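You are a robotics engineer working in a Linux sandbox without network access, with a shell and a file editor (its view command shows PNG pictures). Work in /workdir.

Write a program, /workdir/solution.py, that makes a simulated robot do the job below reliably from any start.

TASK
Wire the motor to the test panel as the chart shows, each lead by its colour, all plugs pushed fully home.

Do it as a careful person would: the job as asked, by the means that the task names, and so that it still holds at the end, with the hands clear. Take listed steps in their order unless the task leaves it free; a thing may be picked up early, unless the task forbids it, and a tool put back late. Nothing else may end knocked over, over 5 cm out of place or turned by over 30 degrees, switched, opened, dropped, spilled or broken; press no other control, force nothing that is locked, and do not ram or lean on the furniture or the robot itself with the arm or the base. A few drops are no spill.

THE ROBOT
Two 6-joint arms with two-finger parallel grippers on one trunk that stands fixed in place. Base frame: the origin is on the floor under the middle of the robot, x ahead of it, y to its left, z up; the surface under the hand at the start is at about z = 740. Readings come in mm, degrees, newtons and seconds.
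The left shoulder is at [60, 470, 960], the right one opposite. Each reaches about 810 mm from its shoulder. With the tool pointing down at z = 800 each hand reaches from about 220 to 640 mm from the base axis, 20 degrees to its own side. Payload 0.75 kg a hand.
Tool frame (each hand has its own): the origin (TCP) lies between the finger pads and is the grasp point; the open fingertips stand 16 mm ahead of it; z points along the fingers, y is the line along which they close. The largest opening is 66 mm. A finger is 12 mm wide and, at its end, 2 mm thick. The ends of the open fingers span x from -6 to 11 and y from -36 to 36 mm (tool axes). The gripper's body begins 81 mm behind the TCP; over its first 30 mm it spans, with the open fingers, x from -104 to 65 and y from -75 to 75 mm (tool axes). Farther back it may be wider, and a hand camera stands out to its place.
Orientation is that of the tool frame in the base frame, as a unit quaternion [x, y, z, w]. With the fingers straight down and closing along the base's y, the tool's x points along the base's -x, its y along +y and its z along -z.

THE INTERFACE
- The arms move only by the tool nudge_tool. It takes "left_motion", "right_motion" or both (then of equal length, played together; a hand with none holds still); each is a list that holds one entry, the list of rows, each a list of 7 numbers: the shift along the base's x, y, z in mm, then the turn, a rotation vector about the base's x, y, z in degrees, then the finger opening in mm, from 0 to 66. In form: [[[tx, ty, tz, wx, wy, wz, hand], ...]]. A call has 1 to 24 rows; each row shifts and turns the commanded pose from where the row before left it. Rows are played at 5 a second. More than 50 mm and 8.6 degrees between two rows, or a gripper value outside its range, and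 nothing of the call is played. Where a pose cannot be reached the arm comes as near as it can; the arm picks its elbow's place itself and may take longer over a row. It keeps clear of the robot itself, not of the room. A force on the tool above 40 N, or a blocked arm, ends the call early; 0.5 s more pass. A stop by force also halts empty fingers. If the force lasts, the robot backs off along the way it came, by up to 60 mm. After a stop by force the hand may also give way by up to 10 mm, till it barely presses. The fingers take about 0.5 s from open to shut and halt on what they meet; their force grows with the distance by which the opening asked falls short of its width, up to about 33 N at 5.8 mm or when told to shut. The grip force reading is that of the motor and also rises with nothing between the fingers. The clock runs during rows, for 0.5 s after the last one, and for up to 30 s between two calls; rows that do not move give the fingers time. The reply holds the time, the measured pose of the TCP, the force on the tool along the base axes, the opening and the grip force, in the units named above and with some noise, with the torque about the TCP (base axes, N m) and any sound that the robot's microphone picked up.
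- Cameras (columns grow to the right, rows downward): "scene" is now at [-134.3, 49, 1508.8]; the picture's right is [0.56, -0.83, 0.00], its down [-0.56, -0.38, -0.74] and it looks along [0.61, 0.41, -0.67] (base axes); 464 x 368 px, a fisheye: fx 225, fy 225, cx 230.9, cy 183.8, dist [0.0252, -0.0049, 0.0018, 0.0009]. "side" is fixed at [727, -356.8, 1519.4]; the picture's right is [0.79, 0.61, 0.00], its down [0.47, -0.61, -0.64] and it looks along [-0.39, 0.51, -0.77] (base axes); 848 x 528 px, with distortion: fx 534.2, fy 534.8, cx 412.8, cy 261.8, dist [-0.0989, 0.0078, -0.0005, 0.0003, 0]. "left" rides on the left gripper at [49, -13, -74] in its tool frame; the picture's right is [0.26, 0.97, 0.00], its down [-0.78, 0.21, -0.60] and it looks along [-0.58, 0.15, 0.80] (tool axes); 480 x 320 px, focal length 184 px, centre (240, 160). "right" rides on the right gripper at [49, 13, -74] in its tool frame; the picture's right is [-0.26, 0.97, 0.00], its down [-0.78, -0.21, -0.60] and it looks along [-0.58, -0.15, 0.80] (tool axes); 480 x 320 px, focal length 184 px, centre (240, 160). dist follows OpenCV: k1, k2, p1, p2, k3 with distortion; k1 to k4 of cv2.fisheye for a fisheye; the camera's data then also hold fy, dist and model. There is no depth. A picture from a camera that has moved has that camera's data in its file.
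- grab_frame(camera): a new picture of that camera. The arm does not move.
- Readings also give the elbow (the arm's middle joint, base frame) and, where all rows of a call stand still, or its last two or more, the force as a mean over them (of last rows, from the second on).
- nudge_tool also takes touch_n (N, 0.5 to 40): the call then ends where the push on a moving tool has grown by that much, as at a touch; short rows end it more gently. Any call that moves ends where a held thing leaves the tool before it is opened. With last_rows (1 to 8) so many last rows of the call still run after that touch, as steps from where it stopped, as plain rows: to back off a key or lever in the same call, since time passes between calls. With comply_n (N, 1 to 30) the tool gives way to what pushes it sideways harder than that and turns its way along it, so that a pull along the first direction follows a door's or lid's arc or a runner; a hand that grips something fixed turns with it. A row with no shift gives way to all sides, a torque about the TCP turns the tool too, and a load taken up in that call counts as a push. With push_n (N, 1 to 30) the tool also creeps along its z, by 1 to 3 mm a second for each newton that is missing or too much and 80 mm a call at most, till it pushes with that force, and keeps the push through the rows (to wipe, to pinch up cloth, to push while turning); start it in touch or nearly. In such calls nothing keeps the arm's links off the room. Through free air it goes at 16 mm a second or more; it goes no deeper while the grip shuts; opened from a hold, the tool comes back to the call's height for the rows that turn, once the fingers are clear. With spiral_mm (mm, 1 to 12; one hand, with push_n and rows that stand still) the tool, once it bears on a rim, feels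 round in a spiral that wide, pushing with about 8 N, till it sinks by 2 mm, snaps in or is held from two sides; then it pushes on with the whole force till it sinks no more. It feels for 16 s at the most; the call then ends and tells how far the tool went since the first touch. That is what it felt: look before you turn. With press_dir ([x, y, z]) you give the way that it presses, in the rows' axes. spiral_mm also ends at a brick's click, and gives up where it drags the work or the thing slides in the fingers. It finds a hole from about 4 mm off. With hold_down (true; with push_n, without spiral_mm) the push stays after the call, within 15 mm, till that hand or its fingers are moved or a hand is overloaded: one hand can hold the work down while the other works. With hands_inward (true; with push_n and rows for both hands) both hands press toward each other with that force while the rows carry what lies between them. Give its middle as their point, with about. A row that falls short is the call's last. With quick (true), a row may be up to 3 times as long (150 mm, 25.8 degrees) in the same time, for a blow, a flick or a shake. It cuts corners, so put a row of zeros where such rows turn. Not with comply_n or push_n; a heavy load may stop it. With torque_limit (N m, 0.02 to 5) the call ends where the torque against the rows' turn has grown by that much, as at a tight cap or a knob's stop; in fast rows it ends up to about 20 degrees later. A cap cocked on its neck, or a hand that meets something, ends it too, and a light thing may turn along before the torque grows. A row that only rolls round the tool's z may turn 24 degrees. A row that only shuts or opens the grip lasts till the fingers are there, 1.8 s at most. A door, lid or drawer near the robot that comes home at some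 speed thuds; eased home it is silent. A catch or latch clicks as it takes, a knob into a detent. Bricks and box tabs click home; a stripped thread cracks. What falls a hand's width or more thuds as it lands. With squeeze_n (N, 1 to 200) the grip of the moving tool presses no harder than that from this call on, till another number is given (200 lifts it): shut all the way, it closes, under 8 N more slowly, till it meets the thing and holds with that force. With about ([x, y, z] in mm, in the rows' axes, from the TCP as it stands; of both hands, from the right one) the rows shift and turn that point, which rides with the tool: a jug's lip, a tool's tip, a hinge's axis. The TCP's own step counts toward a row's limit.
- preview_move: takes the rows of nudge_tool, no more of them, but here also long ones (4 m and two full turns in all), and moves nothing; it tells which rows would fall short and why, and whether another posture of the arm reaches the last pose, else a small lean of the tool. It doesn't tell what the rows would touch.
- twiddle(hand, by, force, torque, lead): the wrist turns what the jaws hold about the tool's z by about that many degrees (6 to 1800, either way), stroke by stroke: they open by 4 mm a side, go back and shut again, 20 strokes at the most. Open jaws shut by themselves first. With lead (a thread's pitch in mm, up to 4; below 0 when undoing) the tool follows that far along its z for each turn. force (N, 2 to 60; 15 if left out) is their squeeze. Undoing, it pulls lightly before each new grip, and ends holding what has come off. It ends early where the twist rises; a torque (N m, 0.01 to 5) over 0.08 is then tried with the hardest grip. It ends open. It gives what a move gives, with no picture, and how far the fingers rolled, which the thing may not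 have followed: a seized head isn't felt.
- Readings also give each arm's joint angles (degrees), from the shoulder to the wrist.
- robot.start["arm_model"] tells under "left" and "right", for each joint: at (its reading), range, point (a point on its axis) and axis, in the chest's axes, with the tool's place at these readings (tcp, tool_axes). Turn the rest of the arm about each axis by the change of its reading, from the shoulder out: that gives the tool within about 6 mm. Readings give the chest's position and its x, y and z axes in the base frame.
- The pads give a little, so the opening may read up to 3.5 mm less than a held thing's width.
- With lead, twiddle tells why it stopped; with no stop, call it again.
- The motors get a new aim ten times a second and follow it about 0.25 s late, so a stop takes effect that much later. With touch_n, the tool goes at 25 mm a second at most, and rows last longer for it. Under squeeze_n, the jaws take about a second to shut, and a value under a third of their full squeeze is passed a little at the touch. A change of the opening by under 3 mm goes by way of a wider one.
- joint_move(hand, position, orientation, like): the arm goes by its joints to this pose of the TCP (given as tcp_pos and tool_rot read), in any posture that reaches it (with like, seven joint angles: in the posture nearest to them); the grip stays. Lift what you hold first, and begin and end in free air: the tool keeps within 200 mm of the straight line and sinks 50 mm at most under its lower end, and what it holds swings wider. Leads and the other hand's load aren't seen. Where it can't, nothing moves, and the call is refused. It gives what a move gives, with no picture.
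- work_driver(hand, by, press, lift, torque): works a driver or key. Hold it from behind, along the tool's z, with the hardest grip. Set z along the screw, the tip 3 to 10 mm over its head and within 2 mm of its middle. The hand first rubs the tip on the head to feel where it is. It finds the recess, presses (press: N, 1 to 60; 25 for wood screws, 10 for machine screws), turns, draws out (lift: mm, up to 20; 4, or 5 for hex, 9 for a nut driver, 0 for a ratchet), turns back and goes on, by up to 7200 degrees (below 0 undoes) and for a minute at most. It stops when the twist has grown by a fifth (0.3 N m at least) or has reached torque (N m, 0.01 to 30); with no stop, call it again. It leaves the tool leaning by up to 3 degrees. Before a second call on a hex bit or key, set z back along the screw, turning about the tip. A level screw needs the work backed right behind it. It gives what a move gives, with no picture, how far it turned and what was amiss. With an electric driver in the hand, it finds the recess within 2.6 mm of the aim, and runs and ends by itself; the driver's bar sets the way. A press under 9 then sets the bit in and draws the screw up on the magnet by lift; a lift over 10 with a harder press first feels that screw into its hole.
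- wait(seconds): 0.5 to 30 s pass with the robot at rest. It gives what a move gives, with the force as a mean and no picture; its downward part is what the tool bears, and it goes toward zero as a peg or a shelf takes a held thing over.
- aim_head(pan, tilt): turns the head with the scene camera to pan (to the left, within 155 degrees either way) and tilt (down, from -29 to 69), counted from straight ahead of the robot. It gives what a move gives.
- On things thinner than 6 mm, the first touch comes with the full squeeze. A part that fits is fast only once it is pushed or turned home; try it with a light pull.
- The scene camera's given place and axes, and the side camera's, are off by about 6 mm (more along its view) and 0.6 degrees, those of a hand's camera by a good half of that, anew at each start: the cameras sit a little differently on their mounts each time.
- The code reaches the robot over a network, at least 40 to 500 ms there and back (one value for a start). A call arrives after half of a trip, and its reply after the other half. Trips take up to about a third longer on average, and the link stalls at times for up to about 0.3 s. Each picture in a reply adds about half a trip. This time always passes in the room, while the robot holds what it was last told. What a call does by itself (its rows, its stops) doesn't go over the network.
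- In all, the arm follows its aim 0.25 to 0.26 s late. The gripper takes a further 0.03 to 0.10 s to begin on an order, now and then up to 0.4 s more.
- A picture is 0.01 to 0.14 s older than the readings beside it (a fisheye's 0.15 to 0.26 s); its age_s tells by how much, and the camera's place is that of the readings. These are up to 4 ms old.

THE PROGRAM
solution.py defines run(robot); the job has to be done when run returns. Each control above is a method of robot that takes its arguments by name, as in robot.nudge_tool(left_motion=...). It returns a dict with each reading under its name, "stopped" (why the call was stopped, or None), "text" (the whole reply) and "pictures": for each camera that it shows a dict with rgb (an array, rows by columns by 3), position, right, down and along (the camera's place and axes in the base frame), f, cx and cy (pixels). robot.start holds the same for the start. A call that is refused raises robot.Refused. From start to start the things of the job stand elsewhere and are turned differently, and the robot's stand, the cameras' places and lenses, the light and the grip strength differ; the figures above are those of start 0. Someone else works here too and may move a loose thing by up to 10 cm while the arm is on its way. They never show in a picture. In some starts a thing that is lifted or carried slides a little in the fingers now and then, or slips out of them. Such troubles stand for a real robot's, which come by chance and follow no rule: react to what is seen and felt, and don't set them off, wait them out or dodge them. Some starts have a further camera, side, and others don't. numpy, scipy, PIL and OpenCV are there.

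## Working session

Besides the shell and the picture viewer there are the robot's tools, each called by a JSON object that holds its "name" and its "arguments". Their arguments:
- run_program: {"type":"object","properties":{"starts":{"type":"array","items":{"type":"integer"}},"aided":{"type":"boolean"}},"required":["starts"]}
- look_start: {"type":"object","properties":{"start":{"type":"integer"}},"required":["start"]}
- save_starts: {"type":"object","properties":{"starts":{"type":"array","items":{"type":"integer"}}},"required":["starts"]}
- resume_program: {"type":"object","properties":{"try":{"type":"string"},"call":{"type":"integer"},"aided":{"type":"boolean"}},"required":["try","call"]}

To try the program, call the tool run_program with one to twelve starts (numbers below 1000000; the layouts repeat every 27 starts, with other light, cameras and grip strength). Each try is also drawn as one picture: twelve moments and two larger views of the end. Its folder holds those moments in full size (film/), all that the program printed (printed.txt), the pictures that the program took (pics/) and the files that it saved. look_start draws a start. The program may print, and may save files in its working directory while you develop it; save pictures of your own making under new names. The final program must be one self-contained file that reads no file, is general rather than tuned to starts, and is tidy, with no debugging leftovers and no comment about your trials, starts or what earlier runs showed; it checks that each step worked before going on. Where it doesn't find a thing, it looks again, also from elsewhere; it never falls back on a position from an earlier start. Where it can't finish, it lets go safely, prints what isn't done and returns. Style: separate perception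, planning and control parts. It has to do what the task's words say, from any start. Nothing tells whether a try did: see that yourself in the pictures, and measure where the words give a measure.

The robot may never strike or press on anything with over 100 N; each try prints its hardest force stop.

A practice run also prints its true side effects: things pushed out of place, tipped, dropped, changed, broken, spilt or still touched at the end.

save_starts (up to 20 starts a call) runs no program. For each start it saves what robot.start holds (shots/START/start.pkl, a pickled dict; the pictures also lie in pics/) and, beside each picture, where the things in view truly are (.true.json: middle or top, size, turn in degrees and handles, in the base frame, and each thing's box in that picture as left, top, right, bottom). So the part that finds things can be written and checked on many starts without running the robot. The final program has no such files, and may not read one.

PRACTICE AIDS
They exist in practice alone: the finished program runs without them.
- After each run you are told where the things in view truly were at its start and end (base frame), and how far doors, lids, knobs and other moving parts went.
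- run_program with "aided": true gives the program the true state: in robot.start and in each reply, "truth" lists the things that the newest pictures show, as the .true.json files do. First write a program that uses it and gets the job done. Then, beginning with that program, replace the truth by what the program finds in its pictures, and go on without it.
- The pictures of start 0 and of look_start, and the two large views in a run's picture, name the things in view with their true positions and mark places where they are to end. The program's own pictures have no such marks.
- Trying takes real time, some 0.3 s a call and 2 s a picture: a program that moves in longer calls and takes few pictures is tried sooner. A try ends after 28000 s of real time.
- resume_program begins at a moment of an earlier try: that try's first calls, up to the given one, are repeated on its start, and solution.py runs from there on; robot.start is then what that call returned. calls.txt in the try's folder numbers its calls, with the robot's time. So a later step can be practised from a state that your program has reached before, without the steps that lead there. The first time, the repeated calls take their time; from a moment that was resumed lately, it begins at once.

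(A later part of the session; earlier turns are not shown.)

View /workdir/tmp/a.png

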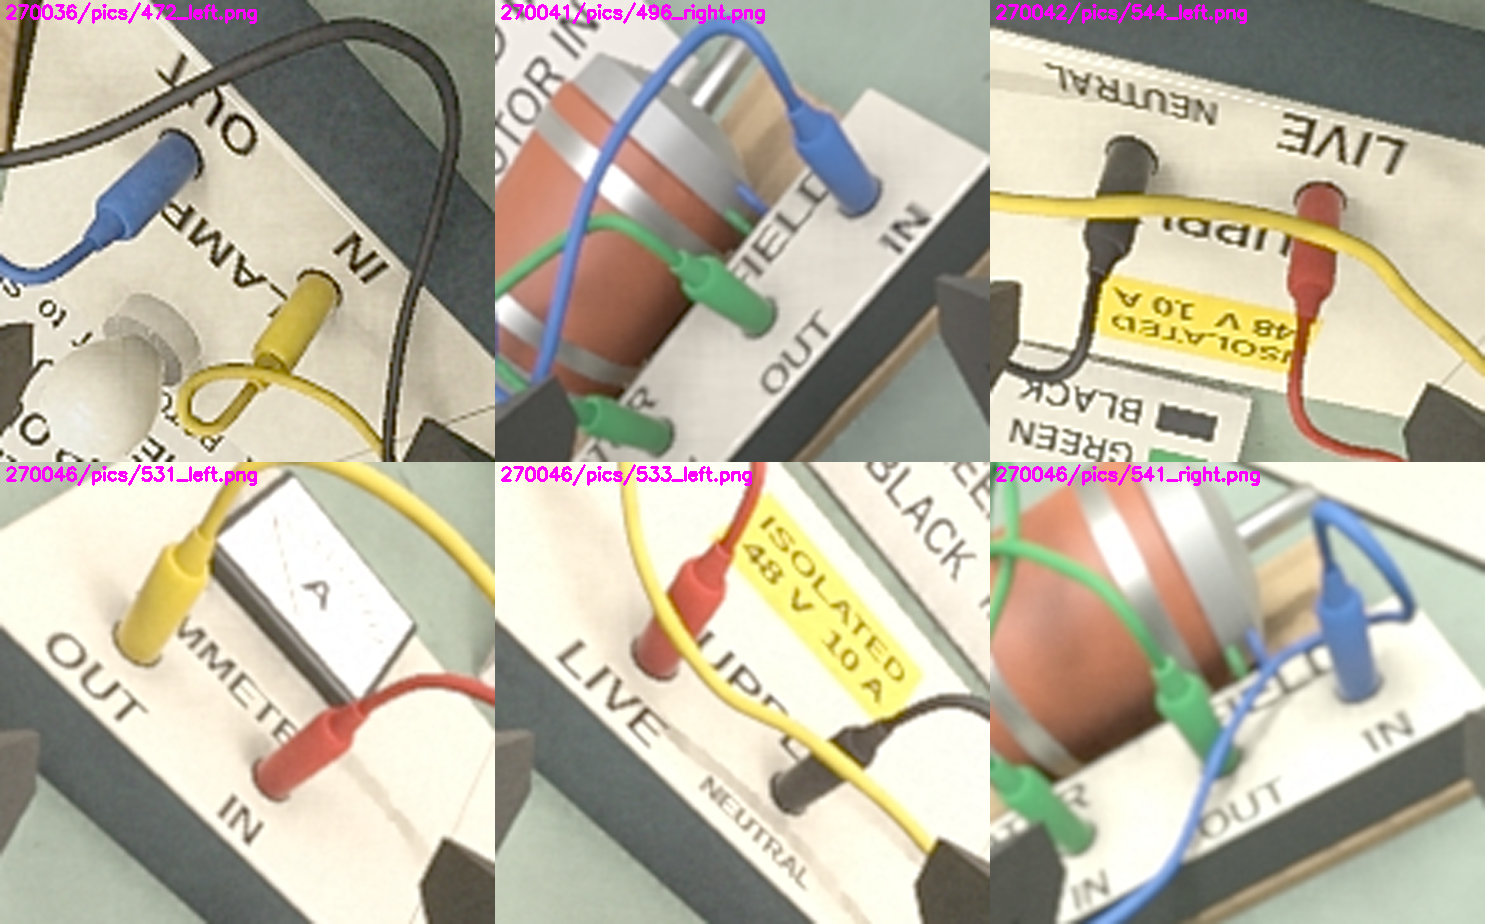

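{"name": "run_program", "arguments": {"starts": [270047,270048,270049]}}

```text
start 270047: the program ran to its end; ended at 573 s after 376 calls; force stops 0; side effects: none; picture: runs/029_start270047/film.png
truly, at the start (base frame, mm): red test lead middle [392.0, 76.0, 744.0]; red plug middle [394.0, 164.0, 746.0], turned 168.0 degrees; red plug middle [415.0, 167.0, 746.0], turned 176.0 degrees; yellow test lead middle [344.0, 61.0, 743.0]; yellow plug middle [268.0, 178.0, 746.0], turned 23.0 degrees; yellow plug middle [311.0, 191.0, 746.0], turned 24.0 degrees; blue test lead middle [390.0, -210.0, 742.0]; blue plug middle [347.0, -96.0, 746.0], turned -170.0 degrees; blue plug middle [390.0, -88.0, 746.0], turned -174.0 degrees; green test lead middle [362.0, -142.0, 747.0]; green plug middle [342.0, -221.0, 746.0], turned 1.0 degrees; green plug middle [386.0, -221.0, 746.0], turned 1.0 degrees; black test lead middle [299.0, -238.0, 742.0]; black plug middle [255.0, -361.0, 746.0], turned 166.0 degrees; black plug middle [298.0, -371.0, 746.0], turned -13.0 degrees; rewound motor middle [575.0, -253.0, 785.0], turned -97.0 degrees
truly, at the end (base frame, mm): red test lead middle [508.0, 175.0, 818.0]; red plug middle [510.0, 125.0, 795.0], turned -24.0 degrees; red plug middle [510.0, 255.0, 795.0], turned -126.0 degrees; yellow test lead middle [505.0, 122.0, 826.0]; yellow plug middle [510.0, 305.0, 795.0], turned 96.0 degrees; yellow plug middle [510.0, -50.0, 795.0], turned -12.0 degrees; blue test lead middle [534.0, -222.0, 841.0]; blue plug middle [510.0, -100.0, 795.0], turned -18.0 degrees; blue plug middle [521.0, -315.0, 795.0], turned -76.0 degrees; green test lead middle [561.0, -259.0, 838.0]; green plug middle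 [533.0, -222.0, 795.0], turned -177.0 degrees; green plug middle [527.0, -272.0, 795.0], turned -74.0 degrees; black test lead middle [523.0, -57.0, 813.0]; black plug middle [539.0, -178.0, 795.0], turned -178.0 degrees; black plug middle [510.0, 75.0, 795.0], turned -2.0 degrees; green work sock middle [453.0, -601.0, 743.0], its own corners (two of the hem, then the upper outer ends) [[269.0, -548.0, 746.0], [450.0, -690.0, 742.0], [655.0, -597.0, 744.0], [619.0, -526.0, 747.0]], the middle of its top edge [427.0, -586.0, 743.0], 100% lying open
All ten plugs are home.

start 270048: the program ran to its end; ended at 637 s after 394 calls; force stops 0; side effects: none; picture: runs/029_start270048/film.png
truly, at the start (base frame, mm): red test lead middle [406.0, 250.0, 743.0]; red plug middle [418.0, 342.0, 746.0], turned 158.0 degrees; red plug middle [459.0, 327.0, 746.0], turned -15.0 degrees; yellow test lead middle [325.0, 224.0, 742.0]; yellow plug middle [279.0, 353.0, 746.0], turned -171.0 degrees; yellow plug middle [322.0, 361.0, 746.0], turned 11.0 degrees; blue test lead middle [433.0, 5.0, 742.0]; blue plug middle [378.0, 115.0, 746.0], turned -164.0 degrees; blue plug middle [420.0, 127.0, 746.0], turned -167.0 degrees; green test lead middle [414.0, -211.0, 743.0]; green plug middle [389.0, -290.0, 746.0], turned -2.0 degrees; green plug middle [432.0, -292.0, 746.0], turned 177.0 degrees; black test lead middle [273.0, -172.0, 742.0]; black plug middle [256.0, -303.0, 746.0], turned -178.0 degrees; black plug middle [300.0, -302.0, 746.0], turned 3.0 degrees; rewound motor middle [550.0, -212.0, 785.0], turned -81.0 degrees
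truly, at the end (base frame, mm): red test lead middle [541.0, 238.0, 868.0]; red plug middle [510.0, 175.0, 795.0], turned 7.0 degrees; red plug middle [510.0, 305.0, 795.0], turned -10.0 degrees; yellow test lead middle [499.0, 161.0, 828.0]; yellow plug middle [510.0, 0.0, 795.0], turned -13.0 degrees; yellow plug middle [510.0, 355.0, 795.0], turned 171.0 degrees; blue test lead middle [503.0, -178.0, 818.0]; blue plug middle [510.0, -50.0, 795.0], turned -25.0 degrees; blue plug middle [517.0, -287.0, 795.0], turned -134.0 degrees; green test lead middle [537.0, -206.0, 855.0]; green plug middle [501.0, -194.0, 795.0], turned -160.0 degrees; green plug middle [510.0, -243.0, 795.0], turned -157.0 degrees; black test lead middle [517.0, -21.0, 824.0]; black plug middle [494.0, -151.0, 795.0], turned 170.0 degrees; black plug middle [510.0, 125.0, 795.0], turned 18.0 degrees; green work sock middle [453.0, -551.0, 743.0], its own corners (two of the hem, then the upper outer ends) [[269.0, -498.0, 746.0], [450.0, -640.0, 742.0], [655.0, -547.0, 744.0], [619.0, -476.0, 747.0]], the middle of its top edge [427.0, -536.0, 743.0], 100% lying open
All ten plugs are home.

start 270049: the program ran to its end; ended at 752 s after 447 calls; force stops 0; side effects: none; picture: runs/029_start270049/film.png
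truly, at the start (base frame, mm): red test lead middle [341.0, 281.0, 743.0]; red plug middle [330.0, 373.0, 746.0], turned 172.0 degrees; red plug middle [374.0, 368.0, 746.0], turned -1.0 degrees; yellow test lead middle [271.0, 151.0, 742.0]; yellow plug middle [238.0, 283.0, 746.0], turned -176.0 degrees; yellow plug middle [282.0, 288.0, 746.0], turned 3.0 degrees; blue test lead middle [310.0, 41.0, 743.0]; blue plug middle [357.0, 149.0, 746.0], turned 147.0 degrees; blue plug middle [393.0, 136.0, 746.0], turned 144.0 degrees; green test lead middle [304.0, -92.0, 743.0]; green plug middle [311.0, -174.0, 746.0], turned 19.0 degrees; green plug middle [352.0, -159.0, 746.0], turned -162.0 degrees; black test lead middle [293.0, -151.0, 746.0]; black plug middle [225.0, -263.0, 746.0], turned 161.0 degrees; black plug middle [267.0, -277.0, 746.0], turned -18.0 degrees; rewound motor middle [494.0, -175.0, 785.0], turned -81.0 degrees
truly, at the end (base frame, mm): red test lead middle [453.0, 273.0, 814.0]; red plug middle [460.0, 225.0, 795.0], turned -17.0 degrees; red plug middle [460.0, 355.0, 795.0], turned 176.0 degrees; yellow test lead middle [452.0, 214.0, 823.0]; yellow plug middle [460.0, 50.0, 795.0], turned -6.0 degrees; yellow plug middle [460.0, 405.0, 795.0], turned -175.0 degrees; blue test lead middle [501.0, -128.0, 844.0]; blue plug middle [460.0, -250.0, 795.0], turned 115.0 degrees; blue plug middle [460.0, 0.0, 795.0], turned -19.0 degrees; green test lead middle [484.0, -185.0, 838.0]; green plug middle [445.0, -157.0, 795.0], turned -153.0 degrees; green plug middle [453.0, -207.0, 795.0], turned -87.0 degrees; black test lead middle [440.0, -2.0, 827.0]; black plug middle [438.0, -114.0, 795.0], turned 168.0 degrees; black plug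 middle [460.0, 175.0, 795.0], turned 149.0 degrees; green work sock middle [403.0, -501.0, 743.0], its own corners (two of the hem, then the upper outer ends) [[219.0, -448.0, 746.0], [400.0, -590.0, 742.0], [605.0, -497.0, 744.0], [569.0, -426.0, 747.0]], the middle of its top edge [376.0, -486.0, 743.0], 100% lying open
All ten plugs are home.
```

```bash
cd /workdir && cmp solution.py bak/s026/solution.py && echo same; grep -nE "open\(|pickle|truth|# dev|LIMIT|imwrite|trial|earlier" solution.py; grep -n "^import\|^from\|print(" solution.py; sed -n 1,45p solution.py
```

```text
751:        trials = random.multivariate_normal(mean, covariance, count)
752:        elite = trials[np.argsort(-score(trials))[:count // 8]]
768:    def model(trials):
769:        axes = unit(plug.axis + trials[:, len(shifts):] @ leans)
770:        return plug.middle + trials[:, :len(shifts)] @ shifts + axes * BODY_MIDDLE, axes
772:    def score(trials):
773:        tips, axes = model(trials)
871:    def model(trials):
872:        axes = unit(hold.axis * [1, 0, 1] + trials[:, 3:4] * across + trials[:, 4:] * [0, 1, 0])
873:        pinched = hold.at(place) * [1, 0, 1] + trials[:, 1:3] @ np.array([across, [0, 1, 0]])
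874:        return pinched + axes * (place + trials[:, :1]), axes
876:    def match(trials):
877:        tips, axes = model(trials)
880:    found, _ = optimise(lambda trials: match(trials) - 0.007 * np.log1p((trials / spread) ** 2).sum(axis=1),
894:    def model(trials):
895:        axes = unit(trials[:, 1:2] * aside - UP)
896:        return mouth + trials[:, 2:] * aside + axes * np.clip(PIN_LENGTH + trials[:, :1], 3, PIN_LENGTH + 4), axes
898:    def match(trials):
899:        tips, axes = model(trials)
904:    found, _ = optimise(lambda trials: match(trials) - np.abs(trials / spread) ** [1, 2, 2] @ [0.015, 0.004, 0.004],
6:import copy
7:import itertools
8:import re
9:from dataclasses import dataclass
10:from typing import NamedTuple
12:import cv2
13:import numpy as np
14:from scipy.spatial.transform import Rotation
2020:            print("The panel and the motor could not be found and measured.")
2045:    print("Not done: " + "; ".join(wiring.undone()) + "." if wiring.undone() else "All ten plugs are home.")
"""Wires a motor to its test panel with five coloured leads.

Each plug is taken at a slant, so that the hand's camera sees its pin, stood upright over its
socket, lined up by sight and pushed until it snaps home.  Lengths are in mm, angles in degrees.
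"""
import copy
import itertools
import re
from dataclasses import dataclass
from typing import NamedTuple

import cv2
import numpy as np
from scipy.spatial.transform import Rotation

# ======================================================================================
# The job and its things
# ======================================================================================

# The wiring chart that stands behind the panel: the two sockets that each lead joins.
CHART = {
    "red": ("SUPPLY LIVE", "AMMETER IN"),
    "yellow": ("AMMETER OUT", "LAMP IN"),
    "blue": ("LAMP OUT", "FIELD IN"),
    "green": ("FIELD OUT", "ROTOR IN"),
    "black": ("ROTOR OUT", "SUPPLY NEUTRAL"),
}
COLOUR_OF = {socket: colour for colour, sockets in CHART.items() for socket in sockets}
TABLE_Z = 740.0
DECK_HEIGHT = 43.0            # the faces that carry the sockets, over the table
DECK_Z = TABLE_Z + DECK_HEIGHT
DECK_FRONT = -25.0            # their front edge, from the row of sockets
RING_RADIUS, RING_HEIGHT = 6.6, 1.0
PIN_LENGTH, PIN_RADIUS = 18.0, 2.0
BODY_END, BODY_RADIUS = 48.0, 6.0     # places on a plug are counted back from the pin's tip
BODY_MIDDLE = 33.0
PANEL_LABEL = (46, -45, 0), (103, 45, 0)


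# ======================================================================================
# Geometry and kinematics
# ======================================================================================

UP = np.array([0.0, 0.0, 1.0])
SIDE = {"left": 1.0, "right": -1.0}
cmp: bak/s026/solution.py: No such file or directory
```

```bash
cd /workdir && for r in 027_start270023 028_start270046 029_start270049; do cmp solution.py runs/$r/solution.py && echo same as $r; done; cp solution.py bak/s026/
```

```text
same as 027_start270023
same as 028_start270046
same as 029_start270049
```

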